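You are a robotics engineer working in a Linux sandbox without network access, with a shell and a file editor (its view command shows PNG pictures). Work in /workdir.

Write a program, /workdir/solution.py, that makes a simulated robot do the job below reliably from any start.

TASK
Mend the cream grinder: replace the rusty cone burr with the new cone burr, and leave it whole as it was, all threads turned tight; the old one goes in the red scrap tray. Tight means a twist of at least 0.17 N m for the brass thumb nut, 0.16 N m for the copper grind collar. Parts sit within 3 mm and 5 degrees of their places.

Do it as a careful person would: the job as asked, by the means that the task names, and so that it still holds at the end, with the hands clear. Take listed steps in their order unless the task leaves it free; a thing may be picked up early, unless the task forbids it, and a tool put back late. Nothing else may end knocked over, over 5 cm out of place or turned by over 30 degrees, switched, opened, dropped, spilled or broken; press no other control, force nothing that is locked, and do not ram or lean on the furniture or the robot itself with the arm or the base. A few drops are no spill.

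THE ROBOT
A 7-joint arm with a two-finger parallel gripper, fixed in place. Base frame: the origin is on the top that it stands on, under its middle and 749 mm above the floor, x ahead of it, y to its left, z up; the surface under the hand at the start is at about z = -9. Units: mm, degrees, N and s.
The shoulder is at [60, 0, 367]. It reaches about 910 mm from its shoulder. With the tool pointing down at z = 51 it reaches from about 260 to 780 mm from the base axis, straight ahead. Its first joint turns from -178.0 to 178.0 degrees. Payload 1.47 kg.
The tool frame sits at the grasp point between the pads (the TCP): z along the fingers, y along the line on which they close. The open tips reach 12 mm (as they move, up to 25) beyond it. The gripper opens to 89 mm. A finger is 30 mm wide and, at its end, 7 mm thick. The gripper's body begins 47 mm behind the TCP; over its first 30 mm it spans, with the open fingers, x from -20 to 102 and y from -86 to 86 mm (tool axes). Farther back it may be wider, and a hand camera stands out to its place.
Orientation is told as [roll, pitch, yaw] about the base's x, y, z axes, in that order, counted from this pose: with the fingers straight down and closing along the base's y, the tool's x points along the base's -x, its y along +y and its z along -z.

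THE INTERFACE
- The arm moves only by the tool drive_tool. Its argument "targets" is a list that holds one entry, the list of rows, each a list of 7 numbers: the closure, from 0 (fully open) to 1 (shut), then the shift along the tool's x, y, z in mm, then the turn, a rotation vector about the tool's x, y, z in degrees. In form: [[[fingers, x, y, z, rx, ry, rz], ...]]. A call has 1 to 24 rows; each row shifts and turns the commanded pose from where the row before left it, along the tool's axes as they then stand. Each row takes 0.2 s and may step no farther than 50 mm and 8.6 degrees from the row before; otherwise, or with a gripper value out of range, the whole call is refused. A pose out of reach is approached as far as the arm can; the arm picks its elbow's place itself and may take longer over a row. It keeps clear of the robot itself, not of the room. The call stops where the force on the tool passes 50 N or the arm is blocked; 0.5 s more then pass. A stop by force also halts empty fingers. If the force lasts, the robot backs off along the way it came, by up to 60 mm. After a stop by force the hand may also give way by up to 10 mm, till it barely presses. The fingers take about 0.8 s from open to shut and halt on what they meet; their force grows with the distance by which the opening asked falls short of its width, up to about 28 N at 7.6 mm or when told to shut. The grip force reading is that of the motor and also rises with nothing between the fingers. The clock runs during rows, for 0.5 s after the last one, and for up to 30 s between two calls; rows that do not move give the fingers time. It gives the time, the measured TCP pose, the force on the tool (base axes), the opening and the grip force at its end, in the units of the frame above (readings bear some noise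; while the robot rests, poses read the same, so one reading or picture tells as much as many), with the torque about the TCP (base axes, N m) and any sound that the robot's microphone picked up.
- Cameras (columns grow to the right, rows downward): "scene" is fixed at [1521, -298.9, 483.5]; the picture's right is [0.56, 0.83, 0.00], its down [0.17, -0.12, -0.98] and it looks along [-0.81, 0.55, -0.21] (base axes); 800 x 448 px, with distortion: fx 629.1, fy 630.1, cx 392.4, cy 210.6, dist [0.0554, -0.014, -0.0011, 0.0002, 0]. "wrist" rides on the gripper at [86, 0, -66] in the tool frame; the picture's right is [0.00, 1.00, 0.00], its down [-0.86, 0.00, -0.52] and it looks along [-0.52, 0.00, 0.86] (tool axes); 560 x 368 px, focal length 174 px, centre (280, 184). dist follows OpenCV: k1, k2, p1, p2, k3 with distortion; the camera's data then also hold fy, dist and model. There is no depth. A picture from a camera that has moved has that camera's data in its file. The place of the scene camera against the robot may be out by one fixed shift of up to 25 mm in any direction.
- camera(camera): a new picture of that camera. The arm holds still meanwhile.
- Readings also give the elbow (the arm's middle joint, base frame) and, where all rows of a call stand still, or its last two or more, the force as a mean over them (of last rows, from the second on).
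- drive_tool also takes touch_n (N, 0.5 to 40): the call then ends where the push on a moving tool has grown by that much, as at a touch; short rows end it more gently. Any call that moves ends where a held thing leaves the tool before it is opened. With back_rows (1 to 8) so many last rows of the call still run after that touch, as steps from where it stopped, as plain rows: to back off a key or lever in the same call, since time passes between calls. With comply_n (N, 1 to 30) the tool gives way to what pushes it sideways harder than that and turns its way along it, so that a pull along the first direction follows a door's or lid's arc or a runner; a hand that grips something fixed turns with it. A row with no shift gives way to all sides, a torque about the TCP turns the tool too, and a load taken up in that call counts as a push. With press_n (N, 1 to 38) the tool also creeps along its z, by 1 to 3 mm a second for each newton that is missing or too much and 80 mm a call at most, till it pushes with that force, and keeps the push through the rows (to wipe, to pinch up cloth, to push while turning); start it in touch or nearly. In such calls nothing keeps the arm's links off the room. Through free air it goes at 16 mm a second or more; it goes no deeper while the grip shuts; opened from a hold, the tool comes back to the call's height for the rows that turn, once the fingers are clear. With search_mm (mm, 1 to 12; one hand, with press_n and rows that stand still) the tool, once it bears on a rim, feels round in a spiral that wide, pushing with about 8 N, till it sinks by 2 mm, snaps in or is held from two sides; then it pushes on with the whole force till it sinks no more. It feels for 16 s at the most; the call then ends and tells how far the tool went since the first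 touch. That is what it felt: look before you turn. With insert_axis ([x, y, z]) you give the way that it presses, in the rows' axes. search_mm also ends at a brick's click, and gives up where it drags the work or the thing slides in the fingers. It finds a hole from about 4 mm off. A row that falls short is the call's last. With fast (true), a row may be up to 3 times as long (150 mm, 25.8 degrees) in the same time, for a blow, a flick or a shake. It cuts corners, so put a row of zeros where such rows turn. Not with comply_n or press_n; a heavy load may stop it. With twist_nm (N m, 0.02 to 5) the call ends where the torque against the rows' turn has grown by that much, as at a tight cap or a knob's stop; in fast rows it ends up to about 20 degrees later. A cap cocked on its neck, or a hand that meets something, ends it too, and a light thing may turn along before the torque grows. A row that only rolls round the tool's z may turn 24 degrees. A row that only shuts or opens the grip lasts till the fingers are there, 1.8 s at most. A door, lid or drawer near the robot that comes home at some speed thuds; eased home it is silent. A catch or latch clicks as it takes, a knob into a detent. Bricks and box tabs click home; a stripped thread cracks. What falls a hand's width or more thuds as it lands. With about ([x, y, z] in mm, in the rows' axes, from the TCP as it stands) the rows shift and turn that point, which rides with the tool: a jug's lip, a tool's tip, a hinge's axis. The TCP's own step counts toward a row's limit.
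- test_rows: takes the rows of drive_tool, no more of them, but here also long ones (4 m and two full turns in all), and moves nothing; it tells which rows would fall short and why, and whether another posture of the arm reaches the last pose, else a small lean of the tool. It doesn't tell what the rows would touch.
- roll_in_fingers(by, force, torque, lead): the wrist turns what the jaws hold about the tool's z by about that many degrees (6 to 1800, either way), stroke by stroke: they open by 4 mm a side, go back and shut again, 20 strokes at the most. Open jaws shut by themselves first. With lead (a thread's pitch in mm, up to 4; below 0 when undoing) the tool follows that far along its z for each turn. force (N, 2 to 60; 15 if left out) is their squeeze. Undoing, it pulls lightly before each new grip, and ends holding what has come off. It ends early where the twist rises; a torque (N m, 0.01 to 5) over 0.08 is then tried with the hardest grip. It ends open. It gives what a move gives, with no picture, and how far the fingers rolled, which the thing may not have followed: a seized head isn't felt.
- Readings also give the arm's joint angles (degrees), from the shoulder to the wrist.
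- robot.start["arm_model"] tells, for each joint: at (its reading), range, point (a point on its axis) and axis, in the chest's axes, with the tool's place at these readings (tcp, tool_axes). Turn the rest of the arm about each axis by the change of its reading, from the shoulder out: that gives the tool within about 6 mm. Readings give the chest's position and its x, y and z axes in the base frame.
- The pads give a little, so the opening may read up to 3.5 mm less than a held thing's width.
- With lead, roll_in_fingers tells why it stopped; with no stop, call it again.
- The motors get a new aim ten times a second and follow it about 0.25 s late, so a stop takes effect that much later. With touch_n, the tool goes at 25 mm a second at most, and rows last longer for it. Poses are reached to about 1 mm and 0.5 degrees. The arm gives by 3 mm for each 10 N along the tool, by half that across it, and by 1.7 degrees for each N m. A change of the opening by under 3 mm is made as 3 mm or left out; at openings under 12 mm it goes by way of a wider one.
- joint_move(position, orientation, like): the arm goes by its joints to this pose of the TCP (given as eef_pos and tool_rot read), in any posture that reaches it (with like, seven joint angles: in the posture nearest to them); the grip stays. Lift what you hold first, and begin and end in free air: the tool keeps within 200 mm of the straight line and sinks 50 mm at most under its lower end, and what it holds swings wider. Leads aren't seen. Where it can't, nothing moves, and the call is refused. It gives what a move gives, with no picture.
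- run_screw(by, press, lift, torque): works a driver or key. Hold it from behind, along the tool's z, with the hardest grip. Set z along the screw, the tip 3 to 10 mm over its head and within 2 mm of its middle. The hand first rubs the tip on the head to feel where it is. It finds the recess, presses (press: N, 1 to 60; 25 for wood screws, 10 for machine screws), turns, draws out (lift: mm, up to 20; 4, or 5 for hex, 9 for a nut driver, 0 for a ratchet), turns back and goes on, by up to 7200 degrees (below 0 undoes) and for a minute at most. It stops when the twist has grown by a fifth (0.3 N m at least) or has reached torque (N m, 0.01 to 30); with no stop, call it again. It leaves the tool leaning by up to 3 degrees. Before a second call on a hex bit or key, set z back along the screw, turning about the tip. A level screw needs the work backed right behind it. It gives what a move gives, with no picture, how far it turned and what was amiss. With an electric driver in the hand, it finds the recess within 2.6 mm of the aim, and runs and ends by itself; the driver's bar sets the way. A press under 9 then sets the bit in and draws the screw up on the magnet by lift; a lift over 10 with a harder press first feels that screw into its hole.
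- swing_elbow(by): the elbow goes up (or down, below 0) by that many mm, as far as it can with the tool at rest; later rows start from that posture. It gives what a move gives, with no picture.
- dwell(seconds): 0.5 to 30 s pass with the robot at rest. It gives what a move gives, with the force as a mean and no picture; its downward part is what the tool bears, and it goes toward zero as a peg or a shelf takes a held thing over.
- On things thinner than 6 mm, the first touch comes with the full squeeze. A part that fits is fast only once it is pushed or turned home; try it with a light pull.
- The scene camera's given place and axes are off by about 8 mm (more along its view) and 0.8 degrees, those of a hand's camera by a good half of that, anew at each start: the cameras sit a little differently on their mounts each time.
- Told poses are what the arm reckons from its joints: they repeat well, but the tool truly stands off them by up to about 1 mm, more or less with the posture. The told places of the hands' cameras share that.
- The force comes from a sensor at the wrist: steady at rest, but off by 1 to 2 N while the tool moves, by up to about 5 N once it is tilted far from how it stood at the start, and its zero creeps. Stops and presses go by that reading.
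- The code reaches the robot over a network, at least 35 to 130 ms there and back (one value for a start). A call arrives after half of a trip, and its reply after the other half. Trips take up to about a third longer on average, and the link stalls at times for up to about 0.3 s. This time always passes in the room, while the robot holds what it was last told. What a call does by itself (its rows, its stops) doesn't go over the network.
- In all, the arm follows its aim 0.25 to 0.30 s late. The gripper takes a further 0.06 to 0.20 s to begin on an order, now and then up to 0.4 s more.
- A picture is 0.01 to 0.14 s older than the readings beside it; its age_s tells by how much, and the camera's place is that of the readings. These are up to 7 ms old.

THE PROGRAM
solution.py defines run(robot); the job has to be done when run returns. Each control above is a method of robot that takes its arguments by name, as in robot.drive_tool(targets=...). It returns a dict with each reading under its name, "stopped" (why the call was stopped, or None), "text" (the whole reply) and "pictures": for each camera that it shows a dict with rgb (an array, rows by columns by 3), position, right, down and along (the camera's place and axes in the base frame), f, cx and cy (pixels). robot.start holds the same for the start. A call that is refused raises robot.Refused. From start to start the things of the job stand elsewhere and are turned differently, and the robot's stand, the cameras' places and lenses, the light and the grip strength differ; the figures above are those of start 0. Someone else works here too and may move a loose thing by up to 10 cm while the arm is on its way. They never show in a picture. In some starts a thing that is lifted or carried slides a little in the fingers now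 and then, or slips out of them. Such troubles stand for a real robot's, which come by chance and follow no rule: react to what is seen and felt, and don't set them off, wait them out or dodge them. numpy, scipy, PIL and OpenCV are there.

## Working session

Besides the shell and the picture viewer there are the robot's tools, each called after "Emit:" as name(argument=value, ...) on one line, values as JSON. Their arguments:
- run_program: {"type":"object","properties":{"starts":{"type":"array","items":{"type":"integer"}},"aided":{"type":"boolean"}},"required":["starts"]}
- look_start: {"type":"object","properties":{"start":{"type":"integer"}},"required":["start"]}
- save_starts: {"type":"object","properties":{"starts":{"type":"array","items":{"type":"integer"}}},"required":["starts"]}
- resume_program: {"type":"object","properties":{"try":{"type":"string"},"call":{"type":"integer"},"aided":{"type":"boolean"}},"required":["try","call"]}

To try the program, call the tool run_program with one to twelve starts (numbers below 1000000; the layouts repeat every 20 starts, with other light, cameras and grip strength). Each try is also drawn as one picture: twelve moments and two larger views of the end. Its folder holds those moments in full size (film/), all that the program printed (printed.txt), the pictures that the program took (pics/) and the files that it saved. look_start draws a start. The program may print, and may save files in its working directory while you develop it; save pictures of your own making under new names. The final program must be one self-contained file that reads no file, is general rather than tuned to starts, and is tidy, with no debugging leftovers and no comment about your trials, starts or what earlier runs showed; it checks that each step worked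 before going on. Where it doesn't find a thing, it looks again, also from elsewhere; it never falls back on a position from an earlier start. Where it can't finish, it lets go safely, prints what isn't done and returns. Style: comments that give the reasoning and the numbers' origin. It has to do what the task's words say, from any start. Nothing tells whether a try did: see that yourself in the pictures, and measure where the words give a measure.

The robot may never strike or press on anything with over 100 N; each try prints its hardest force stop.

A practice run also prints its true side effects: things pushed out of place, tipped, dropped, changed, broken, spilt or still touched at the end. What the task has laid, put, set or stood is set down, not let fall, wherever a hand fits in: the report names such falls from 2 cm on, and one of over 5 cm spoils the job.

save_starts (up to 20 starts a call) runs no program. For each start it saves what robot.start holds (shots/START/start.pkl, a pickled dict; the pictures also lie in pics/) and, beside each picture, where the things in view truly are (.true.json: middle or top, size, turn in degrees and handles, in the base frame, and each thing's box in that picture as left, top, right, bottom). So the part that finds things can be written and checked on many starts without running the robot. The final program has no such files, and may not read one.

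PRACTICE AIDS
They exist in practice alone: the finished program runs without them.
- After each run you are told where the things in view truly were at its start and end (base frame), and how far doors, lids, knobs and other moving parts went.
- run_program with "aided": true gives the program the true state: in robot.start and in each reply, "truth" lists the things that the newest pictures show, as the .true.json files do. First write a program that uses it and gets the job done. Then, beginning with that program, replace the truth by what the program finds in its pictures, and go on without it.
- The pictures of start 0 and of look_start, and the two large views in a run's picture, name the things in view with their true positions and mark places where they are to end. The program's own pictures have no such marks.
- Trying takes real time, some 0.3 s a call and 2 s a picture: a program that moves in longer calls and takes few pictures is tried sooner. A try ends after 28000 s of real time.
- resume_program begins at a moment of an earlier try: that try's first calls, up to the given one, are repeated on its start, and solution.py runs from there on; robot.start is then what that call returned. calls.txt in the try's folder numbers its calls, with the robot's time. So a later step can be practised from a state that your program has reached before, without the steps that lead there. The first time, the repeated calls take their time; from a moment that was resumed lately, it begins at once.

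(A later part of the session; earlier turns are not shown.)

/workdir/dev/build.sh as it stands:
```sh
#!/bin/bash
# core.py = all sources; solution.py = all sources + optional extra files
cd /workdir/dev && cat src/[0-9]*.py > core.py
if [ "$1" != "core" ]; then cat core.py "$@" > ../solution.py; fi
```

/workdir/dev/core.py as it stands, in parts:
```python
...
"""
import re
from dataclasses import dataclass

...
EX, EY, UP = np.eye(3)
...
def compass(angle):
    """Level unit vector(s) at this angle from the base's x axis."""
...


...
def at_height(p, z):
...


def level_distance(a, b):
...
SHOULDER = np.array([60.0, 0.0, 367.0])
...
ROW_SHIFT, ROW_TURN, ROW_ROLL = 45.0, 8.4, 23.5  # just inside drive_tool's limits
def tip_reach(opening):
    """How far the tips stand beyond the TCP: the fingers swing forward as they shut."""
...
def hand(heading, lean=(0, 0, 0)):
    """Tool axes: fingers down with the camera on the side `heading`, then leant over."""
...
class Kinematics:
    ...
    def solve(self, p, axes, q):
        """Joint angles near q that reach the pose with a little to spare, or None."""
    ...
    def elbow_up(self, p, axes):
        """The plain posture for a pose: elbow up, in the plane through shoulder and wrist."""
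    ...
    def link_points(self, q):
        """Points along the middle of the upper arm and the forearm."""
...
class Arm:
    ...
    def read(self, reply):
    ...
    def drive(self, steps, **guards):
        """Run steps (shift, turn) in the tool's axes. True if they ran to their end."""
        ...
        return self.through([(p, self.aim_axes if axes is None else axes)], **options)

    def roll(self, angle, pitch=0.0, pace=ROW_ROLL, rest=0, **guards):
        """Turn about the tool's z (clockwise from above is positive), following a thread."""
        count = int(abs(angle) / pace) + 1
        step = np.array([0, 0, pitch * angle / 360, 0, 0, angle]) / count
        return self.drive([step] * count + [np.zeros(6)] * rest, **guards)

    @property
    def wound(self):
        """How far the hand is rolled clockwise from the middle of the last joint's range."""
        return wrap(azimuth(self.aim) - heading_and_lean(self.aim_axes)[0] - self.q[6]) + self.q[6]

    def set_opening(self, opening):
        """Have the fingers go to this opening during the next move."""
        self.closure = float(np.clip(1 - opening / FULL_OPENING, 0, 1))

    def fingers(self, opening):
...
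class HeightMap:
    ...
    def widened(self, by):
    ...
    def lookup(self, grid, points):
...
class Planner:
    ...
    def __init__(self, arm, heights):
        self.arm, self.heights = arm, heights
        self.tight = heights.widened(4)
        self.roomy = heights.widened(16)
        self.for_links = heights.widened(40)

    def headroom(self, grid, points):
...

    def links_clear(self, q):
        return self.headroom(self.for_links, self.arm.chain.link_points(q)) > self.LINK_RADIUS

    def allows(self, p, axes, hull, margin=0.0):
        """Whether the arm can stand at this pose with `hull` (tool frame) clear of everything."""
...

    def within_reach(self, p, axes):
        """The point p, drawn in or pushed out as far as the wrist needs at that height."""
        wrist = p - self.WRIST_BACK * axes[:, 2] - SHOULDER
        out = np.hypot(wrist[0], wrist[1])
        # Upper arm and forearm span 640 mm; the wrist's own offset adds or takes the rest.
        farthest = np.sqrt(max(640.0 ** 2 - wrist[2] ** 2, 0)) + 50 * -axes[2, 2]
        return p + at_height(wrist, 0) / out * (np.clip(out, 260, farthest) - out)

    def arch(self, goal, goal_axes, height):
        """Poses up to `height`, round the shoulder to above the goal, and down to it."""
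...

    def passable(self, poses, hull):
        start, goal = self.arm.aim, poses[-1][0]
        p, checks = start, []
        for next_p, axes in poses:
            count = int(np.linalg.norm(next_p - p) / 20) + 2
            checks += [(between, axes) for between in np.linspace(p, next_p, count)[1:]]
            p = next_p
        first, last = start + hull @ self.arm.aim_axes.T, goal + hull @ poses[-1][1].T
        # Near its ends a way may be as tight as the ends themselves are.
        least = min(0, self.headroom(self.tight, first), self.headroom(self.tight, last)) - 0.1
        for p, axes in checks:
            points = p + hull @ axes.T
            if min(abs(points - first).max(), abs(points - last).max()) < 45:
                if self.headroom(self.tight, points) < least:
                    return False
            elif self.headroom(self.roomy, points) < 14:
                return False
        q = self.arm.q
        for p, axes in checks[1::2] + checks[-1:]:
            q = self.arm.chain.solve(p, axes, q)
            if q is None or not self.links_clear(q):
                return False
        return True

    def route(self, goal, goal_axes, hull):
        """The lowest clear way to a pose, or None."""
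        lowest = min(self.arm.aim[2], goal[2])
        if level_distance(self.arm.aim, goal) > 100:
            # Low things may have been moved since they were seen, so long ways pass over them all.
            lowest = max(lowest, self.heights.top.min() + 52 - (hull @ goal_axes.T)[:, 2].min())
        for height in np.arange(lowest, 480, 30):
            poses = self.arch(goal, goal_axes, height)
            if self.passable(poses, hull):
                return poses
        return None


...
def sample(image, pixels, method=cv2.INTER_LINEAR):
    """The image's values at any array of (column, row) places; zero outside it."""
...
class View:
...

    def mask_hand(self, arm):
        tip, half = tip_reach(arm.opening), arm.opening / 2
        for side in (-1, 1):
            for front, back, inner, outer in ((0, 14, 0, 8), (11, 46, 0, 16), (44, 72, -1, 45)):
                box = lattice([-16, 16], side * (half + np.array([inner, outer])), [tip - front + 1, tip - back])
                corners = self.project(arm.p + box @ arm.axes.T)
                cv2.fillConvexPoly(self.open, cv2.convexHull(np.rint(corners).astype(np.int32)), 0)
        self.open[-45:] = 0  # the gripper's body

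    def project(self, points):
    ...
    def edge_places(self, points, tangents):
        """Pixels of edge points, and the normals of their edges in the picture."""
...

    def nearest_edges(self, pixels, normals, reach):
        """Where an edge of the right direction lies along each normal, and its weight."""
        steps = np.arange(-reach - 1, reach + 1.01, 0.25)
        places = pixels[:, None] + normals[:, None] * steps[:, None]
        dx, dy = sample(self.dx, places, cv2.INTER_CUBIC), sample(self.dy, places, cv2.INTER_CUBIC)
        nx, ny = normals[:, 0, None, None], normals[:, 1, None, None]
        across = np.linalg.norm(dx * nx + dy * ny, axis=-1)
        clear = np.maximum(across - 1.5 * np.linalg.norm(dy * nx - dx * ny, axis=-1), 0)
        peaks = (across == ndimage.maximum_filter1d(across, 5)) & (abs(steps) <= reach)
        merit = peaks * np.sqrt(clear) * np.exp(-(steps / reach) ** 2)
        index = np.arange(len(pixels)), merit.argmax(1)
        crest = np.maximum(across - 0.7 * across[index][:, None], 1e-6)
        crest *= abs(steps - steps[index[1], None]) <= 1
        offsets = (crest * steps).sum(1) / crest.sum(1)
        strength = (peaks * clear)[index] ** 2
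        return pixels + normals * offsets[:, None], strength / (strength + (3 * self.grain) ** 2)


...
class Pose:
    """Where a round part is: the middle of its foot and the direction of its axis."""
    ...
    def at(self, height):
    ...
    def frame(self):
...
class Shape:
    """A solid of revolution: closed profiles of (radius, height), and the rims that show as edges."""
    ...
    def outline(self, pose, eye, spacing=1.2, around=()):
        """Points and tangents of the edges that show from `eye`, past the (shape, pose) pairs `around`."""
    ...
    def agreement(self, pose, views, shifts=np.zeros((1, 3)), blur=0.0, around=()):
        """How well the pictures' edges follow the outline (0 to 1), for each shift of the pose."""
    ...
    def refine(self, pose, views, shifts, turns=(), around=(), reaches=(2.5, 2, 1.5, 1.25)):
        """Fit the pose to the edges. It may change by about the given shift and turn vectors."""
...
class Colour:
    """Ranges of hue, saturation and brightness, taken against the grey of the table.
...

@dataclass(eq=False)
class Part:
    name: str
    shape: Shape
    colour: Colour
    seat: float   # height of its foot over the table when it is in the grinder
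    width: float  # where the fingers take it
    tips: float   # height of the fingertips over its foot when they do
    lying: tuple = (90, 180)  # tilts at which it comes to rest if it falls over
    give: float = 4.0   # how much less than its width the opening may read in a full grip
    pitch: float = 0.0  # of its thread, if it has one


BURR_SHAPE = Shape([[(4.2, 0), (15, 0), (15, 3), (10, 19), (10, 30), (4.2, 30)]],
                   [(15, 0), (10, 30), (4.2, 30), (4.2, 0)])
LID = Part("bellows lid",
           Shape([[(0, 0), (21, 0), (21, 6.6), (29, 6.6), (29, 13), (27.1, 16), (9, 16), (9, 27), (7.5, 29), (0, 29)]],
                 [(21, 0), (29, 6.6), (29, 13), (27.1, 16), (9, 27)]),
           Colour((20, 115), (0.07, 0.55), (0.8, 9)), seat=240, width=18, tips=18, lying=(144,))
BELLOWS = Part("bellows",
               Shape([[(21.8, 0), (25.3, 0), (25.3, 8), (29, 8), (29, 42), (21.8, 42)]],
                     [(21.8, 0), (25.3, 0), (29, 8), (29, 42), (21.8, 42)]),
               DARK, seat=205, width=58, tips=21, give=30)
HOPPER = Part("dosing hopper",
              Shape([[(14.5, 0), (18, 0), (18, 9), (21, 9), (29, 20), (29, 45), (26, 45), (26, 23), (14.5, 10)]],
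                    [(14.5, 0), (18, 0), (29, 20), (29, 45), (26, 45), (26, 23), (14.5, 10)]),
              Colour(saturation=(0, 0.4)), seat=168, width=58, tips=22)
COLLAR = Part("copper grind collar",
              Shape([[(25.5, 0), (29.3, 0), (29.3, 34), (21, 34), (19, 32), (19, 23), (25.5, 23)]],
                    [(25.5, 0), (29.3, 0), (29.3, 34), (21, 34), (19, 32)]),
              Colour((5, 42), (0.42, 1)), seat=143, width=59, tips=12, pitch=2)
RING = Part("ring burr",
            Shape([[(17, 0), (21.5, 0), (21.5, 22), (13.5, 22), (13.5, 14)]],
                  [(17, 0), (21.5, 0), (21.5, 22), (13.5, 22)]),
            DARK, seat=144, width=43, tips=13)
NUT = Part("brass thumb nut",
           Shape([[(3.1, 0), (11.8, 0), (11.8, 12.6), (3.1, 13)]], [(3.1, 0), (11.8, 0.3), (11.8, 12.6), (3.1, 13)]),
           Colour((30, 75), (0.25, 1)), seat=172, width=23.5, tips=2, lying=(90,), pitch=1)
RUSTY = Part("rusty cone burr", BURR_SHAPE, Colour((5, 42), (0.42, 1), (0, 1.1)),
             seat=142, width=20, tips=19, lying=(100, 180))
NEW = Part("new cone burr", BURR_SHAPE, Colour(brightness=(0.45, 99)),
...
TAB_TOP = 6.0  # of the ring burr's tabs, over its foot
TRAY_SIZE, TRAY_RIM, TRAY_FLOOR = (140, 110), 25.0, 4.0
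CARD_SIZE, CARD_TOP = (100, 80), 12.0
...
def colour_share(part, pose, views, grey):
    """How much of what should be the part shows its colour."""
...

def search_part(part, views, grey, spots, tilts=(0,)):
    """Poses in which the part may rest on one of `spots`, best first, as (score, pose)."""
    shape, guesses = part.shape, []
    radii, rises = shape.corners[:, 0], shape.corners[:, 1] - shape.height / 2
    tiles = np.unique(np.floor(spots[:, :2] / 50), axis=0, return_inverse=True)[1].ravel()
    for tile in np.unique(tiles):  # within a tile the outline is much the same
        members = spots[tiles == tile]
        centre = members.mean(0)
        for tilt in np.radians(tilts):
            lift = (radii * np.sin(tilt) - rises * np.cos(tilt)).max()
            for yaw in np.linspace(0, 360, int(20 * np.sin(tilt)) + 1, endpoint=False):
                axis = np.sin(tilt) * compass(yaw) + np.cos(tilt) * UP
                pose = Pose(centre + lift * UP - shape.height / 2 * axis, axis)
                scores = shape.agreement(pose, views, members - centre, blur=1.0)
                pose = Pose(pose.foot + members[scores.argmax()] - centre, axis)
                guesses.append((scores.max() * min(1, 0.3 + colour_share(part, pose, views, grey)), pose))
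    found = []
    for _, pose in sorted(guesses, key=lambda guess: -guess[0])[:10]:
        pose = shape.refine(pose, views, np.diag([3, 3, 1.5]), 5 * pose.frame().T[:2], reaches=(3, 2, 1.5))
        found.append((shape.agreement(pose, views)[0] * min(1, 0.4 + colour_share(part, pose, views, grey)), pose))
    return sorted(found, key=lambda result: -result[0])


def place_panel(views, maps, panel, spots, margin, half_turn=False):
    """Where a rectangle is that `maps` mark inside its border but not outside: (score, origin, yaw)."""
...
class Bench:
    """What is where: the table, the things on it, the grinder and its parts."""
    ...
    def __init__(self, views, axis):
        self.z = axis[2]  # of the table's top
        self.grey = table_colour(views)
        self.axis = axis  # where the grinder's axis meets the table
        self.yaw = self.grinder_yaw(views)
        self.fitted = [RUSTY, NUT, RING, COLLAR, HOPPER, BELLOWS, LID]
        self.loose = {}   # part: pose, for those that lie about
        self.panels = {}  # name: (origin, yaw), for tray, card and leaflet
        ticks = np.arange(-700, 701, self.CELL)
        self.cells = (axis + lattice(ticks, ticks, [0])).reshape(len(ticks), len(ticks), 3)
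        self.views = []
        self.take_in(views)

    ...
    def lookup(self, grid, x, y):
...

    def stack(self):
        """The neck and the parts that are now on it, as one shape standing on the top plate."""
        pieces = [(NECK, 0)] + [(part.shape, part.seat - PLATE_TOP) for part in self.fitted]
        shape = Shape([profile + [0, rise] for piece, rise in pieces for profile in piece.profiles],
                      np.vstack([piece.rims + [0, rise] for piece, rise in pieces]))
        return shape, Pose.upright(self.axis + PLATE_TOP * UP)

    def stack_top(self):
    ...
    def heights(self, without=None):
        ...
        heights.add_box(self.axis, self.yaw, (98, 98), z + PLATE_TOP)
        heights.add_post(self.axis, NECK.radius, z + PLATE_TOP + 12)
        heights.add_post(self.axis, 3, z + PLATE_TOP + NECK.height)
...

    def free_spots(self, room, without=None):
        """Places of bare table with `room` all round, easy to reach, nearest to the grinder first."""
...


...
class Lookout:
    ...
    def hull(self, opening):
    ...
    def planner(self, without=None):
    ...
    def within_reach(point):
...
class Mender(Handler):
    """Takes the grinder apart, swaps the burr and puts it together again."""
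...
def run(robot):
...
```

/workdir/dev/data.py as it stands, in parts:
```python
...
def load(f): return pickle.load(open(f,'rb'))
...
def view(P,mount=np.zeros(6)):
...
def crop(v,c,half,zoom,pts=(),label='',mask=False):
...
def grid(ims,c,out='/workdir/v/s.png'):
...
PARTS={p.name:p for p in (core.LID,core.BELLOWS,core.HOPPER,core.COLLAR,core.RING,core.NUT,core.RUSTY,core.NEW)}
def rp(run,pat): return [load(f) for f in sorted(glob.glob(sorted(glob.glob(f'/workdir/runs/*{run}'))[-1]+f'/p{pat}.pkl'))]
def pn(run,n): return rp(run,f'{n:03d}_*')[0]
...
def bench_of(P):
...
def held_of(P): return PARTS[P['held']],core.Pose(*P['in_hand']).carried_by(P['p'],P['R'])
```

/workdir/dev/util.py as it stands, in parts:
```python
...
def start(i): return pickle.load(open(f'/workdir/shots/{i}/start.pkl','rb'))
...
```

View /workdir/v/s.png

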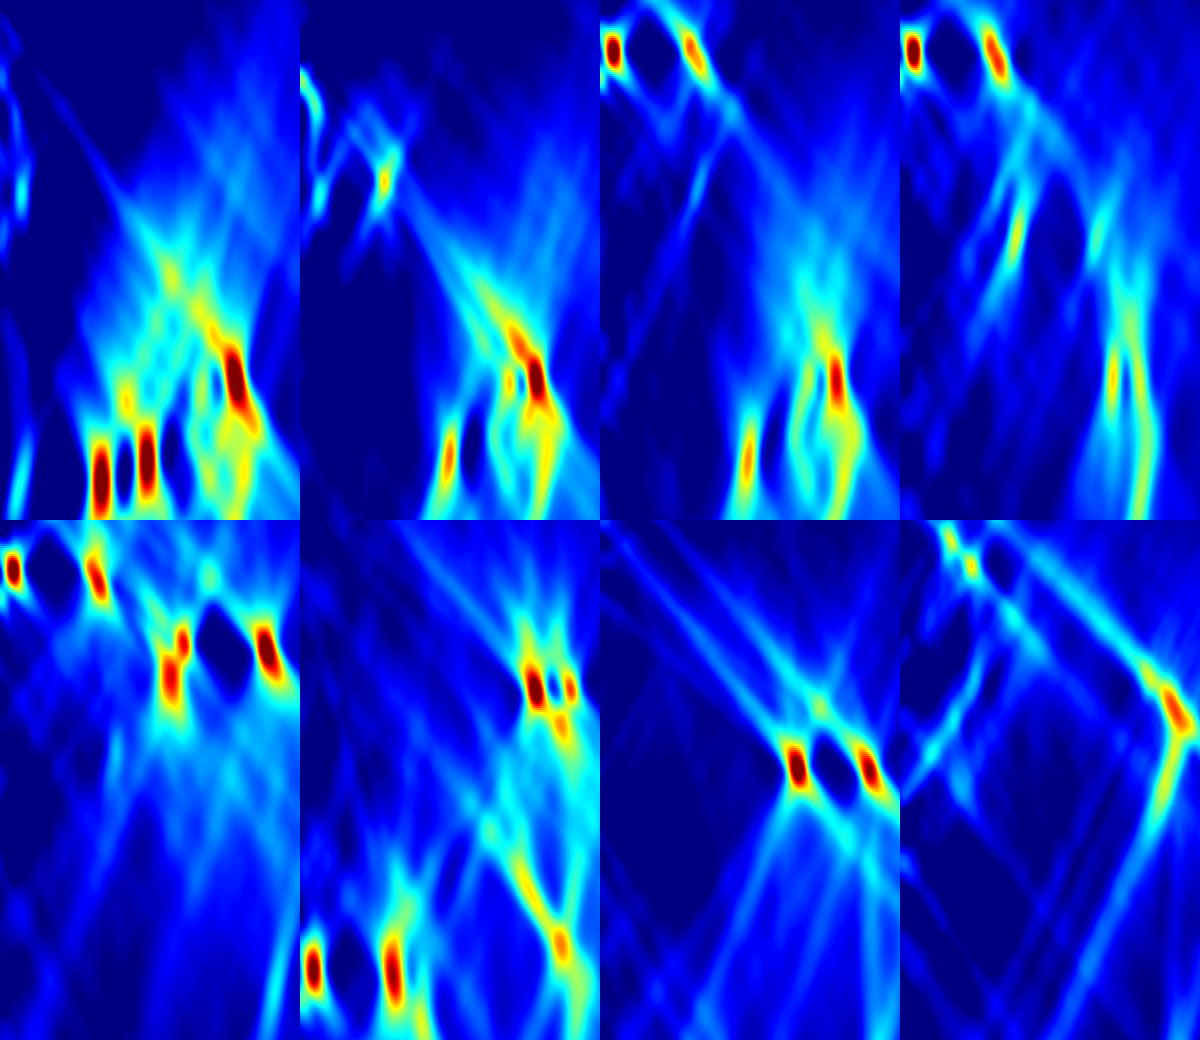

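```bash
cd /workdir/dev; cat >> data.py <<'E'
def job_at(run,n):
    """A Mender in the state of picture n of a run."""
    d=sorted(glob.glob(f'/workdir/runs/*{run}'))[-1]; P=pn(run,n); j=core.Mender(types.SimpleNamespace(start=load(d+'/start.pkl'))); j.mount=P['mount']
    S=rp(run,'*turn_overhead')[-3:]+rp(run,'*survey'); b=bench_of(P); j.bench=core.Bench([view(Q,j.mount) for Q in S],b.axis)
    for k in ('fitted','loose','panels','yaw'): setattr(j.bench,k,getattr(b,k))
    put(j,P['p'],P['R']); j.arm.opening=P['opening']
    if P['held']: j.held=PARTS[P['held']]; j.in_hand=core.Pose(*P['in_hand'])
    return j
def put(j,p,R): a=j.arm; a.p=a.aim=p; a.axes=a.aim_axes=R; a.q=a.chain.elbow_up(p,R)
def hmap(j,half=140):
    H=j.bench.heights(); c=((j.bench.axis[:2]+1200)/4).astype(int)
    return cv2.applyColorMap(np.sqrt(np.clip(H.top-j.bench.z,0,255)*255).astype(np.uint8)[c[1]-half:c[1]+half,c[0]-half:c[0]+half],cv2.COLORMAP_JET)[::-1,:,::-1]
E
cat > t_dbg.py <<'E'
from core import *; from data import *
j=job_at('012_start2',13); P=j.planner(); hull=j.hull(88.7); g=at_height(j.bench.axis,j.bench.stack_top()+tip_reach(42)+12); R=hand(62.5)
print(P.allows(g,R,hull,4))
for h in (94,124,214,304,334,364):
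    poses=P.arch(g,R,h); p=j.arm.aim; out=[]
    for q,a in poses:
        for b in np.linspace(p,q,int(np.linalg.norm(q-p)/20)+2)[1:]: out.append((int(b[2]),int(P.headroom(P.tight,b+hull@a.T)),int(P.headroom(P.roomy,b+hull@a.T))))
        p=q
    if h>300: print(h,out)
j2=job_at('012_start13',21); grid([hmap(j).repeat(2,0).repeat(2,1),hmap(j2).repeat(2,0).repeat(2,1)],2)
j=j2; P=j.planner(); hull=j.hull(40); g=np.array([-48.8,337.8,68.5]); R=hand(107.8); print(P.allows(g,R,hull))
for h in (68,98,128):
    poses=P.arch(g,R,h); p=j.arm.aim; out=[]
    for q,a in poses:
        for b in np.linspace(p,q,int(np.linalg.norm(q-p)/20)+2)[1:]: out.append((int(b[2]),int(P.headroom(P.tight,b+hull@a.T)),int(P.headroom(P.roomy,b+hull@a.T))))
        p=q
    print(h,out)
E
python3 t_dbg.py
```

```text
True
304 [(113, 92, 92), (132, 111, 111), (151, 130, 130), (170, 149, 149), (189, 168, 168), (208, 187, 187), (227, 206, 206), (246, 226, 226), (265, 245, 245), (284, 264, 264), (304, 283, 283), (304, 283, 283), (304, 283, 252), (304, 283, 252), (304, 283, 252), (304, 283, 252), (304, 283, 283), (304, 283, 211), (304, 211, 211), (304, 211, 211), (304, 211, 84), (304, 211, 84), (304, 211, 84), (304, 166, 84), (304, 153, 84), (304, 143, 26), (304, 26, 26), (304, 26, 26), (304, 26, 26), (304, 26, 26), (304, 26, 26), (304, 85, 26), (304, 85, 26), (301, 82, 23)]
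334 [(114, 93, 93), (134, 113, 113), (154, 133, 133), (174, 153, 153), (194, 173, 173), (214, 193, 193), (234, 213, 213), (254, 233, 233), (274, 253, 253), (294, 273, 273), (314, 293, 293), (334, 313, 313), (334, 313, 313), (334, 313, 282), (334, 313, 282), (334, 313, 282), (334, 313, 282), (334, 313, 313), (334, 313, 241), (334, 241, 241), (334, 241, 241), (334, 241, 114), (334, 241, 114), (334, 241, 114), (334, 196, 114), (334, 183, 114), (334, 173, 56), (334, 56, 56), (334, 56, 56), (334, 56, 56), (334, 56, 56), (334, 56, 56), (334, 115, 56), (334, 115, 56), (317, 99, 39), (301, 82, 23)]
364 [(113, 92, 92), (133, 112, 112), (152, 131, 131), (171, 150, 150), (190, 169, 169), (210, 189, 189), (229, 208, 208), (248, 227, 227), (267, 246, 246), (287, 266, 266), (306, 285, 285), (325, 304, 304), (344, 323, 323), (364, 343, 343), (364, 343, 343), (364, 343, 312), (364, 343, 312), (364, 343, 312), (364, 343, 312), (364, 343, 343), (364, 343, 271), (364, 271, 271), (364, 271, 271), (364, 271, 144), (364, 271, 144), (364, 271, 144), (364, 226, 144), (364, 213, 144), (364, 203, 86), (364, 86, 86), (364, 86, 86), (364, 86, 86), (364, 86, 86), (364, 86, 86), (364, 145, 86), (364, 145, 86), (348, 129, 70), (332, 114, 54), (316, 98, 39), (301, 82, 23)]
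True
68 [(88, 48, 48), (82, 41, 41), (75, 34, 34), (68, 27, 27)]
98 [(98, 57, 57), (98, 57, 57), (98, 57, 57), (98, 57, 57), (98, 57, 57), (83, 42, 42), (68, 27, 27)]
128 [(111, 71, 71), (128, 87, 87), (128, 87, 87), (128, 87, 87), (128, 87, 87), (128, 87, 87), (108, 67, 67), (88, 47, 47), (68, 27, 27)]
```

View /workdir/v/s.png

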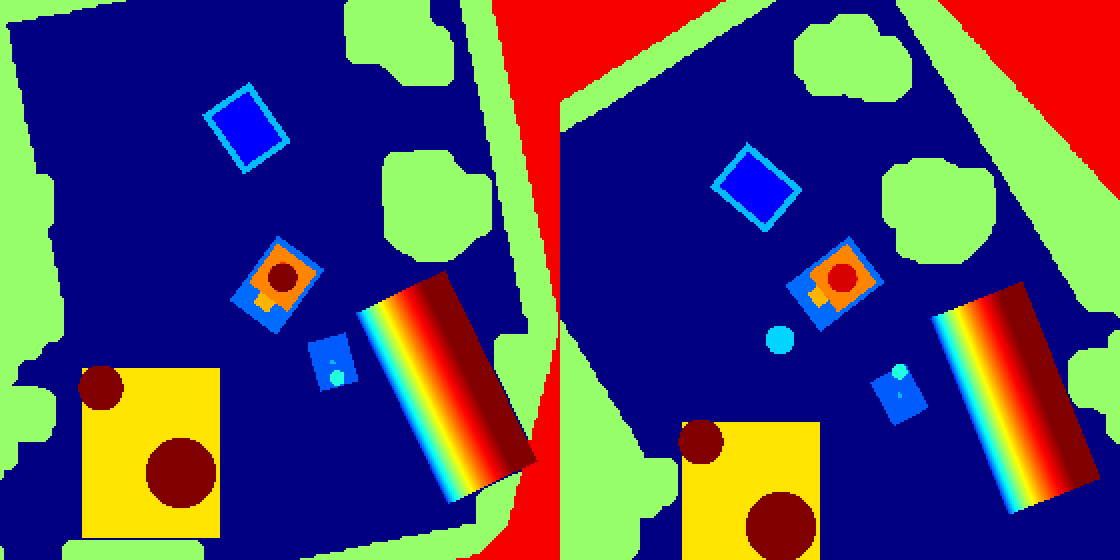

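```bash
cd /workdir/dev; cat > t_dbg.py <<'E'
from core import *; from data import *
for run,n,g,R,h in (('012_start2',13,np.array([263.6,390.9,301]),hand(62.5),304),('012_start13',21,np.array([-48.8,337.8,68.5]),hand(107.8),68)):
    j=job_at(run,n); P=j.planner(); q=j.arm.q; print(q, j.arm.chain.low, j.arm.chain.high)
    poses=P.arch(g,R,h); p=j.arm.aim; print(P.passable(poses,j.hull(40)))
    for x,a in poses:
        for b in np.linspace(p,x,int(np.linalg.norm(x-p)/40)+2)[1:]:
            q=j.arm.chain.solve(b,a,q)
            if q is None: print('none',b); break
            print(b.round(),q.round(),int(P.headroom(P.for_links,j.arm.chain.link_points(q))))
        p=x
        if q is None: break
E
python3 t_dbg.py; tail -5 ../runs/012_start2/calls.txt | cut -c1-200
```

```text
[  29.36   12.59   -0.14  148.95   -0.33   18.51 -116.77] [-175. -116. -175.   -3. -175.  -95. -175.] [175. 118. 175. 181. 175. 178. 175.]
True
[386. 182. 129.] [  29.    6.   -0.  149.   -0.   25. -117.] 151
[386. 182. 164.] [  29.   -1.   -0.  148.   -0.   32. -117.] 157
[386. 182. 199.] [  29.   -6.   -0.  147.   -0.   39. -117.] 159
[386. 182. 234.] [  29.  -11.   -0.  145.   -0.   46. -117.] 160
[386. 182. 269.] [  29.  -14.   -0.  142.   -0.   52. -117.] 159
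[386. 182. 304.] [  29.  -17.   -0.  138.   -0.   59. -117.] 158
[381. 202. 304.] [  30.  -16.    3.  137.    1.   59. -107.] 159
[375. 222. 304.] [ 30. -15.   5. 136.   2.  59. -97.] 159
[367. 243. 304.] [ 30. -14.   8. 135.   2.  58. -87.] 159
[359. 262. 304.] [ 30. -12.  10. 134.   3.  58. -77.] 159
[349. 282. 304.] [ 31. -11.  13. 133.   3.  58. -66.] 160
[338. 302. 304.] [ 31. -10.  16. 132.   3.  58. -56.] 160
[325. 321. 304.] [ 32.  -9.  18. 130.   3.  58. -45.] 159
[312. 339. 304.] [ 32.  -8.  20. 129.   3.  58. -35.] 159
[297. 357. 304.] [ 33.  -7.  23. 128.   3.  59. -24.] 159
[281. 374. 304.] [ 34.  -6.  25. 127.   3.  59. -13.] 159
[264. 391. 304.] [ 35.  -5.  27. 126.   3.  59.  -2.] 158
[264. 391. 301.] [ 35.  -4.  27. 126.   2.  58.  -2.] 158
[107.83   1.95   0.   164.5   -0.01  13.46   0.05] [-175. -116. -175.   -3. -175.  -95. -175.] [175. 118. 175. 181. 175. 178. 175.]
True
[-40. 309.  82.] [108.  10.   0. 158.  -0.  12.   0.] 147
[-49. 338.  68.] [108.  16.   0. 152.  -0.  12.   0.] 137
25 56.2 s camera
26 60.2 s drive_tool
27 60.2 s camera
28 64.2 s drive_tool
29 64.3 s camera
```

```bash
cd /workdir; cat > solution.py <<'E'
def run(robot):
    s=robot.start; print(s['joint angles'], s['elbow'], s['eef_pos'], s['tool_rot'])
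E
```

```text
(no output)
```

Emit:
resume_program(try="012_start2", call=28)

```text
start 2: the program ran to its end; ended at 64 s after 0 calls; force stops 0; side effects: none; picture: runs/013_start2/film.png
truly, at the start (base frame, mm): cream grinder middle [252.0, 375.0, 87.0], turned -37.0 degrees; new cone burr middle [372.0, 189.0, 23.0], turned 11.0 degrees; dosing hopper middle [264.0, 390.0, 187.0], turned -37.0 degrees; bellows middle [264.0, 390.0, 222.0], turned -37.0 degrees; bellows lid middle [264.0, 390.0, 251.0], turned -37.0 degrees; copper grind collar middle [264.0, 390.0, 156.0], turned -37.0 degrees; red scrap tray top [189.0, 692.0, 0.0], turned -55.0 degrees; spare part card middle [363.0, 220.0, 8.0], turned -74.0 degrees
truly, at the end (base frame, mm): cream grinder middle [252.0, 375.0, 87.0], turned -37.0 degrees; new cone burr middle [372.0, 189.0, 23.0], turned 11.0 degrees; dosing hopper middle [264.0, 390.0, 187.0], turned -37.0 degrees; bellows middle [264.0, 390.0, 222.0], turned -37.0 degrees; bellows lid middle [264.0, 390.0, 251.0], turned -37.0 degrees; copper grind collar middle [264.0, 390.0, 156.0], turned -37.0 degrees; red scrap tray top [189.0, 692.0, 0.0], turned -55.0 degrees; spare part card middle [363.0, 220.0, 8.0], turned -74.0 degrees; grinder leaflet middle [592.0, 168.0, 129.0], turned -64.0 degrees; red t-shirt middle [559.0, 524.0, 18.0], its own corners (two of the hem, then the upper outer ends) [[514.0, 491.0, -1.0], [561.0, 531.0, -2.0], [603.0, 470.0, -3.0], [493.0, 628.0, -2.0]], the middle of its top edge [596.0, 568.0, -2.0], 22% lying open
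[-9.2, 15.9, 34.1, 147.9, -25.9, 20.8, -98.1] [184.9, 9.0, 637.1] [385.8, 182.1, 94.6] [-0.1, -0.1, -33.7]
```

```bash
cd /workdir/dev; sed -i 's/j=job_at(run,n); P=j.planner();/j=job_at(run,n); j.arm.q=np.array([-9.2, 15.9, 34.1, 147.9, -25.9, 20.8, -98.1]); P=j.planner();/; s/^        if q is None: break/        if q is None: break\n    break/' t_dbg.py; python3 t_dbg.py
```

```text
[ -9.2  15.9  34.1 147.9 -25.9  20.8 -98.1] [-175. -116. -175.   -3. -175.  -95. -175.] [175. 118. 175. 181. 175. 178. 175.]
False
[386. 182. 129.] [ -16.    8.   44.  149.  -13.   26. -107.] 150
[386. 182. 164.] [ -21.   -1.   50.  148.    1.   32. -118.] 157
[386. 182. 199.] [ -21.   -9.   51.  147.   11.   40. -125.] 157
[386. 182. 234.] [ -19.  -16.   48.  144.   16.   47. -129.] 155
[386. 182. 269.] [ -18.  -20.   46.  141.   18.   55. -131.] 152
[386. 182. 304.] [ -18.  -24.   43.  138.   18.   61. -132.] 149
[381. 202. 304.] [ -18.  -24.   47.  137.   19.   62. -122.] 149
[375. 222. 304.] [ -19.  -24.   50.  135.   20.   62. -113.] 148
[367. 243. 304.] [ -20.  -24.   54.  134.   21.   62. -103.] 147
[359. 262. 304.] [-21. -24.  58. 133.  23.  62. -93.] 146
[349. 282. 304.] [-23. -25.  61. 132.  24.  63. -83.] 144
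[338. 302. 304.] [-24. -25.  65. 130.  26.  63. -74.] 142
[325. 321. 304.] [-25. -27.  69. 129.  28.  64. -65.] 139
[312. 339. 304.] [-26. -28.  72. 128.  30.  65. -56.] 136
[297. 357. 304.] [-27. -31.  74. 126.  32.  67. -47.] 411
[281. 374. 304.] [-27. -33.  77. 125.  35.  68. -38.] -1386
[264. 391. 304.] [-28. -36.  78. 123.  37.  70. -29.] -1394
[264. 391. 301.] [-28. -36.  79. 123.  38.  69. -29.] -1394
```

```bash
cd /workdir/dev; cat > t_held.py <<'E'
from core import *; from data import *
ims=[]
for run,ns in (('012_start16',(53,56,59,62,65,68,71)),('012_start3',(69,))):
  for n in ns:
    P=pn(run,n); v=V(P); h,hp=held_of(P); pts=[h.shape.outline(hp,v.eye,2.0)[0]]
    ims.append(crop(v,hp.at(h.shape.height/2),66,3,pts,f"{n} {h.name}",mask=True))
grid(ims,4)
E
python3 t_held.py
```

```text
(no output)
```

View /workdir/v/s.png

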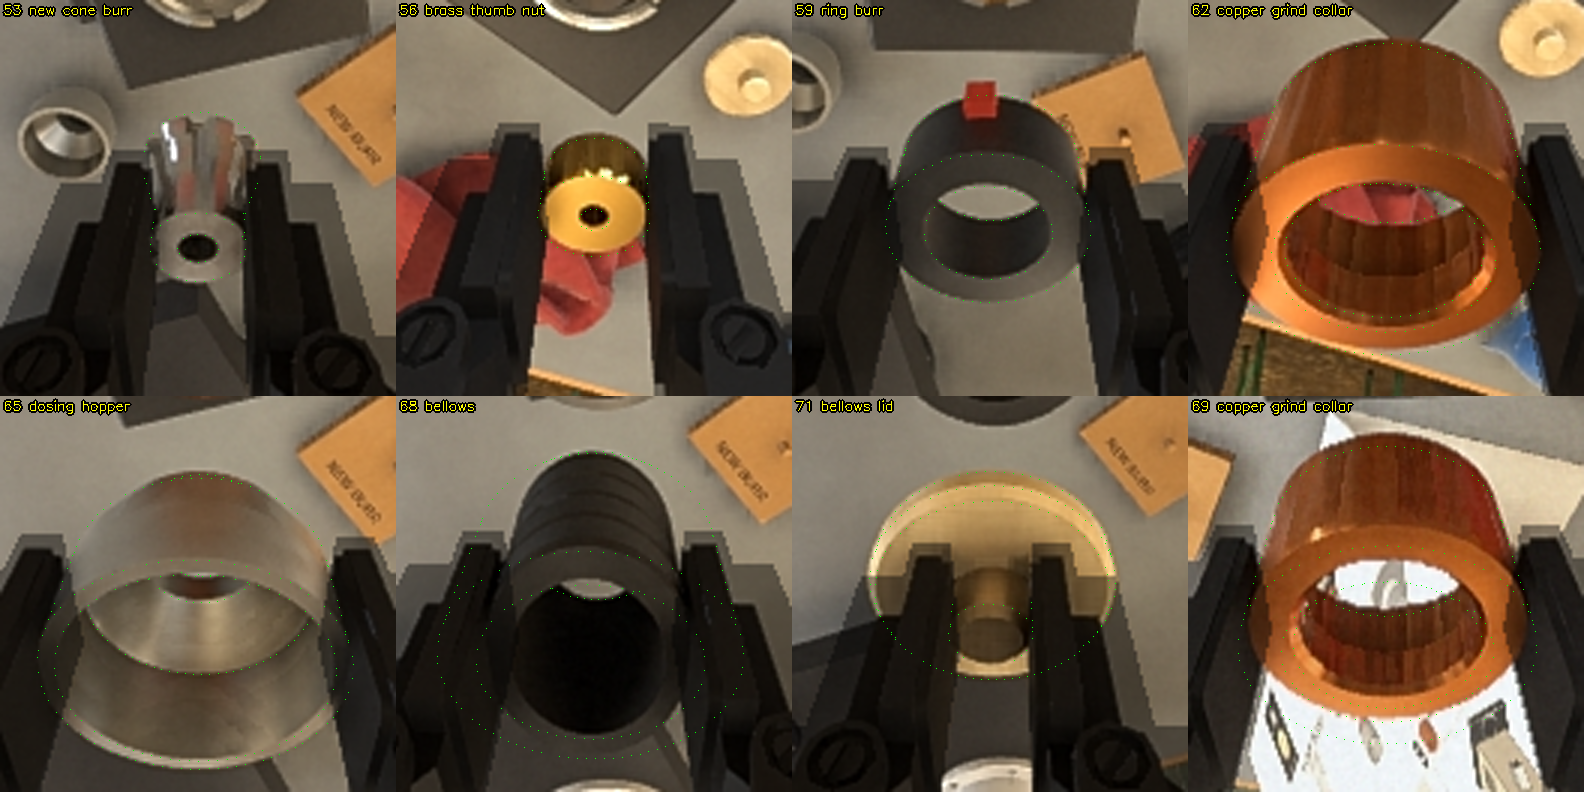

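```bash
cd /workdir/dev; cp -r src src_v1; cat > ed.py <<'E'
import glob
def sub(old,new,count=1):
    hits=[f for f in sorted(glob.glob('/workdir/dev/src/*.py')) if old in open(f).read()]
    assert len(hits)==1 and open(hits[0]).read().count(old)==count,(hits,old[:70])
    s=open(hits[0]).read(); open(hits[0],'w').write(s.replace(old,new))
def span(a,b,new):
    """Replace from the text a up to (not including) the text b (None: end of file)."""
    hits=[f for f in sorted(glob.glob('/workdir/dev/src/*.py')) if a in open(f).read()]
    assert len(hits)==1 and open(hits[0]).read().count(a)==1,(hits,a)
    s=open(hits[0]).read(); i=s.index(a); j=s.index(b,i+1) if b else len(s)
    open(hits[0],'w').write(s[:i]+new+s[j:])
E
python3 - <<'E'
from ed import *
sub("import re\n","import copy\nimport re\n")
span("    def roll(self, angle","    @property\n    def wound",'''    def roll(self, angle, advance=0.0, pace=ROW_ROLL, rest=0, **guards):
        """Turn about the tool's z (clockwise from above is positive) while advancing along it."""
        count = int(abs(angle) / pace) + 1
        step = np.array([0, 0, advance, 0, 0, angle]) / count
        return self.drive([step] * count + [np.zeros(6)] * rest, **guards)

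''')
sub("        self.for_links = heights.widened(40)\n","""        # Only the robot's own column and mast are taller than this, and it avoids those by itself.
        self.for_links = np.minimum(heights.widened(40), 270)
""")
sub("    def passable(self, poses, hull):","    def passable(self, poses, hull, berth):")
sub("points) < 14:","points) < berth:")
span("        q = self.arm.q\n        for p, axes in checks","    def route(",'''        return all(self.reaches(p, axes) for p, axes in checks[2::3])

''')
span("    def links_clear(self, q):","    def within_reach(self, p, axes)",'''    def reaches(self, p, axes):
        chain = self.arm.chain
        q = chain.elbow_up(p, axes)
        return q is not None and self.headroom(self.for_links, chain.link_points(q)) > self.LINK_RADIUS

    def allows(self, p, axes, hull, margin=0.0):
        """Whether the arm can stand at this pose with `hull` (tool frame) clear of everything."""
        clear = self.headroom(self.roomy if margin else self.tight, p + hull @ axes.T) >= margin
        return clear and self.reaches(p, axes)

''')
sub('''    def route(self, goal, goal_axes, hull):
        """The lowest clear way to a pose, or None."""''','''    def route(self, goal, goal_axes, hull, berth=14.0):
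        """The lowest way to a pose that passes `berth` above everything, or None."""''')
sub("if self.passable(poses, hull):","if self.passable(poses, hull, berth):")
# vision
span("                corners = self.project(arm.p + box","        self.open[-45:]","                self.mask(arm.p + box @ arm.axes.T)\n")
sub("    def mask_hand(self, arm):",'''    def squashed(self, centre, direction, ratio):
        """The same picture, with a camera that shows round things squeezed to this ratio."""
        squeeze = np.eye(3) + (ratio - 1) * np.outer(direction, direction)
        view = copy.copy(self)
        view.eye, view.axes = centre + np.linalg.solve(squeeze, self.eye - centre), squeeze @ self.axes
        return view

    def mask(self, points):
        """Leave out of account what lies behind the hull of these points."""
        cv2.fillConvexPoly(self.open, cv2.convexHull(np.rint(self.project(points)).astype(np.int32)), 0)

    def mask_hand(self, arm):''')
# parts
span("@dataclass(eq=False)\nclass Part","TRAY_SIZE, TRAY_RIM",'''@dataclass(eq=False)
class Part:
    name: str
    shape: Shape
    colour: Colour
    seat: float   # height of its foot over the table when it is in the grinder
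    width: float  # where the fingers take it
    tips: float   # height of the fingertips over its foot when they do
    steady: float = 30.0      # a tilt from which it safely drops back onto its foot
    lying: tuple = (90, 180)  # tilts at which it comes to rest if it falls over
    give: float = 4.0         # how much less than its width the opening may read in a full grip
    pitch: float = 0.0        # of its thread, if it has one,
    thread: float = 0.0       # the length of that thread,
    tight: float = 0.0        # and the twist that the task asks for


BURR_SHAPE = Shape([[(4.2, 0), (15, 0), (15, 3), (10, 19), (10, 30), (4.2, 30)]],
                   [(15, 0), (10.2, 30), (4.3, 30), (4.2, 0)])
LID = Part("bellows lid",
           Shape([[(0, 0), (21, 0), (21, 6.6), (29, 6.6), (29, 13), (27.1, 16), (9, 16), (9, 27), (7.5, 29), (0, 29)]],
                 [(21, 0), (29, 6.6), (29, 13), (27.1, 16), (9, 27)]),
           Colour((20, 115), (0.07, 0.55), (0.8, 9)), seat=240, width=18, tips=18, steady=55, lying=(144,))
BELLOWS = Part("bellows",
               Shape([[(21.8, 0), (25.3, 0), (25.3, 8), (29, 8), (29, 42), (21.8, 42)]],
                     [(21.8, 0), (25.3, 0), (29, 8), (29, 42), (21.8, 42)]),
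               DARK, seat=205, width=58, tips=21, give=30)
HOPPER = Part("dosing hopper",
              Shape([[(14.5, 0), (18, 0), (18, 9), (21, 9), (29, 20), (29, 45), (25.6, 45), (25.6, 23), (14.5, 10)]],
                    [(14.5, 0), (18, 0), (28.7, 20), (29, 45), (25.6, 45), (25.6, 23), (14.5, 10)]),
              Colour(saturation=(0, 0.4)), seat=168, width=58, tips=22, steady=20)
COLLAR = Part("copper grind collar",
              Shape([[(26, 0), (29.3, 0), (29.3, 33), (28.7, 34), (20.4, 34), (19, 32), (19, 23), (26, 23)]],
                    [(26, 0), (29.3, 0), (28.7, 34), (20.4, 34), (19.1, 31.7)]),
              Colour((5, 42), (0.42, 1)), seat=143, width=59, tips=12, steady=40, pitch=2, thread=6, tight=0.16)
RING = Part("ring burr",
            Shape([[(17, 0), (21.5, 0), (21.5, 22), (13.5, 22), (13.5, 14)]],
                  [(17, 0), (21.5, 0), (21.5, 22), (13.5, 22)]),
            DARK, seat=144, width=43, tips=11.5, steady=40)
NUT = Part("brass thumb nut",
           Shape([[(3.3, 0), (11.7, 0), (11.7, 12.4), (3.3, 12.9)]],
                 [(3.3, 0), (11.7, 0.3), (11.6, 12.4), (3.3, 12.9)]),
           Colour((30, 75), (0.25, 1)), seat=172, width=23.5, tips=2, steady=40, lying=(90,),
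           pitch=1, thread=6.2, tight=0.17)
RUSTY = Part("rusty cone burr", BURR_SHAPE, Colour((5, 42), (0.42, 1), (0, 1.1)),
             seat=142, width=20, tips=19, lying=(100, 180))
NEW = Part("new cone burr", BURR_SHAPE, Colour(brightness=(0.45, 99)),
           seat=142, width=20, tips=19, lying=(100, 180))

# What stays on the grinder's top plate: the threaded neck, and the shaft on its hub.
NECK = Shape([[(16.8, 0), (26, 0), (26, 9.4), (25.6, 10), (23, 10), (23, 2), (16.8, 2)],
              [(0, 0), (4, 0), (4, 29), (3, 30), (3, 40), (0, 40)]],
             [(12.1, 0), (16.8, 2), (23, 10), (25.6, 10), (3, 39.6)])
PLATE_TOP, NECK_TOP = 142.0, 152.0  # of the grinder's body and of its neck, over the table
TAB_TOP = 7.0  # of the ring burr's tabs, over its foot
''')
sub("NECK.radius, z + PLATE_TOP + 12)","NECK.radius, z + NECK_TOP)")
sub('''def search_part(part, views, grey, spots, tilts=(0,)):''','''def search_part(part, views, grey, spots, tilts=(0,), around=()):''')
sub("members - centre, blur=1.0)","members - centre, 1.0, around)")
span("        pose = shape.refine(pose, views, np.diag([3, 3, 1.5])","    return sorted(found, key=lambda result: -result[0])\n\n\ndef place_panel",'''        pose = shape.refine(pose, views, np.diag([3, 3, 1.5]), 5 * pose.frame().T[:2], around, (3, 2, 1.5))
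        score = shape.agreement(pose, views, around=around)[0]
        found.append((score * min(1, 0.4 + colour_share(part, pose, views, grey)), pose))
''')
sub('''        self.loose = {}   # part: pose, for those that lie about
''','''        self.loose = {}   # part: pose, for those that lie about
        self.lost = {}    # part: where it last was, for those that have to be looked for
''')
sub('''    def stack(self):''','''    def lose(self, part, near):
        self.forget(part)
        self.lost[part] = near

    def forget(self, part):
        self.loose.pop(part, None)
        self.lost.pop(part, None)
        if part in self.fitted:
            self.fitted.remove(part)

    def note(self, part, pose):
        """Record where a part has been seen, which may be back on the grinder."""
        self.forget(part)
        rise = pose.foot[2] - self.seat(part).foot[2]
        if level_distance(pose.foot, self.axis) < 3 and pose.tilt < 8 and -3 < rise < part.thread + 3:
            self.fitted.append(part)
        else:
            self.loose[part] = pose

    def stack(self):''')
span("    def free_spots(self",None,'''    def free_spots(self, room, elbow_room, near, without=None):
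        """Bare places in easy reach, `room` from anything and `elbow_room` from what is tall, nearest first."""
        heights = self.heights(without)
        tops = heights.lookup(heights.top, self.cells) - self.z
        good = ndimage.distance_transform_edt(self.bare & (tops < 1)) * self.CELL > room
        good &= ndimage.distance_transform_edt(tops < 80) * self.CELL > elbow_room
        good &= abs(level_distance(self.cells, SHOULDER) - 470) < 150
        spots, spaced = self.cells[good], []
        while len(spots):
            spaced.append(spots[level_distance(spots, near).argmin()])
            spots = spots[level_distance(spots, spaced[-1]) > 50]
        return spaced


''')
E
```

```text
(no output)
```

```bash
cd /workdir/dev; python3 - <<'E'
from ed import *
sub("    def nearest_edges(self",'''    def follows(self, points, tangents):
        """For each edge point, how well the picture's edges run along it (-1 to 1)."""
        pixels, normals = self.edge_places(points, tangents)
        found, nx, ny = sample(self.directions * self.open[..., None], pixels), normals[..., 0], normals[..., 1]
        return found[..., 0] * (nx * nx - ny * ny) + found[..., 1] * 2 * nx * ny

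    def nearest_edges(self''')
E
./build.sh core; cat > t_plate.py <<'E'
from core import *; from data import *
for run,ns in (('012_start16',(17,22,27,32,37,42,47,53,54,56,57,59,60,62,63,65,68,71)),('012_start3',(14,29,34,39,61,62,64,65,68,69))):
  for n in ns:
    P=pn(run,n); v=V(P); b=bench_of(P); yaws=b.yaw+np.arange(-20,20,0.25); hs=np.arange(44,54,0.25)
    out=compass(yaws[:,None]+np.arange(0,360,90))[:,None,:,None]; tg=np.cross(UP,out)
    pts=b.axis+PLATE_TOP*UP+out*hs[:,None,None,None]+tg*np.linspace(-42,42,43)[:,None]
    S=v.follows(pts,tg).mean(-1); k=S.max(1).sum(1).argmax()
    print(n,round(yaws[k],1),P['truth']['cream grinder']['yaw'],hs[S[k].argmax(0)],S[k].max(0))
E
python3 t_plate.py
```

```text
17 263.6 -97.0 [46.25 48.5  47.75 45.  ] [0.18 0.93 0.93 0.32]
22 263.1 -97.0 [44.   48.75 48.5  44.5 ] [0.28 0.88 0.91 0.31]
27 263.1 -97.0 [44.5  49.   48.75 44.  ] [0.15 0.92 0.9  0.46]
32 263.8 -97.0 [48.5 49.  53.  44. ] [0.9  0.96 0.36 0.69]
37 263.8 -97.0 [44.   48.25 48.75 44.  ] [0.65 0.88 0.95 0.81]
42 263.3 -97.0 [49.  48.5 44.  44. ] [0.9  0.97 0.54 0.87]
47 263.3 -97.0 [44.  49.  49.5 44. ] [0.77 0.92 0.92 0.53]
53 263.6 -97.0 [46.   48.75 47.   44.5 ] [0.98 0.96 0.83 0.75]
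54 263.3 -97.0 [44. 49. 49. 44.] [0.78 0.93 0.91 0.41]
56 263.1 -97.0 [47.25 47.75 45.75 45.  ] [0.97 0.98 0.98 0.92]
57 262.8 -97.0 [44.75 50.   48.25 44.  ] [0.89 0.92 0.94 0.39]
59 263.3 -97.0 [46.5  48.5  46.75 44.75] [0.93 0.98 0.87 0.72]
60 263.3 -97.0 [44.75 48.   49.   44.  ] [0.75 0.84 0.93 0.71]
62 263.6 -97.0 [46.5  48.25 46.5  44.  ] [0.97 0.9  0.96 0.65]
63 262.6 -97.0 [44.5  49.5  48.25 44.  ] [0.46 0.87 0.94 0.24]
65 263.1 -97.0 [46.5  48.75 46.5  44.75] [0.99 0.98 0.97 0.73]
68 263.3 -97.0 [52.   48.75 47.5  45.  ] [0.35 0.97 0.95 0.65]
71 262.8 -97.0 [53.75 49.25 47.75 45.5 ] [0.09 0.98 0.94 0.43]
14 21.2 22.0 [48.25 49.75 45.25 44.  ] [0.89 0.96 0.28 0.12]
29 21.8 22.0 [45.25 52.25 47.   47.  ] [0.57 0.23 0.89 0.97]
34 21.2 22.0 [48.75 48.25 44.5  44.  ] [0.94 0.9  0.53 0.57]
39 21.5 22.0 [45.5  47.   47.   46.75] [0.88 0.36 0.92 0.97]
61 2.5 22.0 [44. 44. 44. 44.] [0. 0. 0. 0.]
62 21.5 22.0 [44.   48.25 49.75 44.75] [0.73 0.75 0.9  0.77]
64 2.5 22.0 [44. 44. 44. 44.] [0. 0. 0. 0.]
65 21.0 22.0 [46.5  48.25 46.   44.25] [0.84 0.79 0.97 0.69]
68 21.5 22.0 [45.5  49.   47.25 44.25] [0.97 0.76 0.91 0.74]
69 21.5 22.0 [46.25 48.25 46.5  45.  ] [0.97 0.78 0.95 0.74]
```

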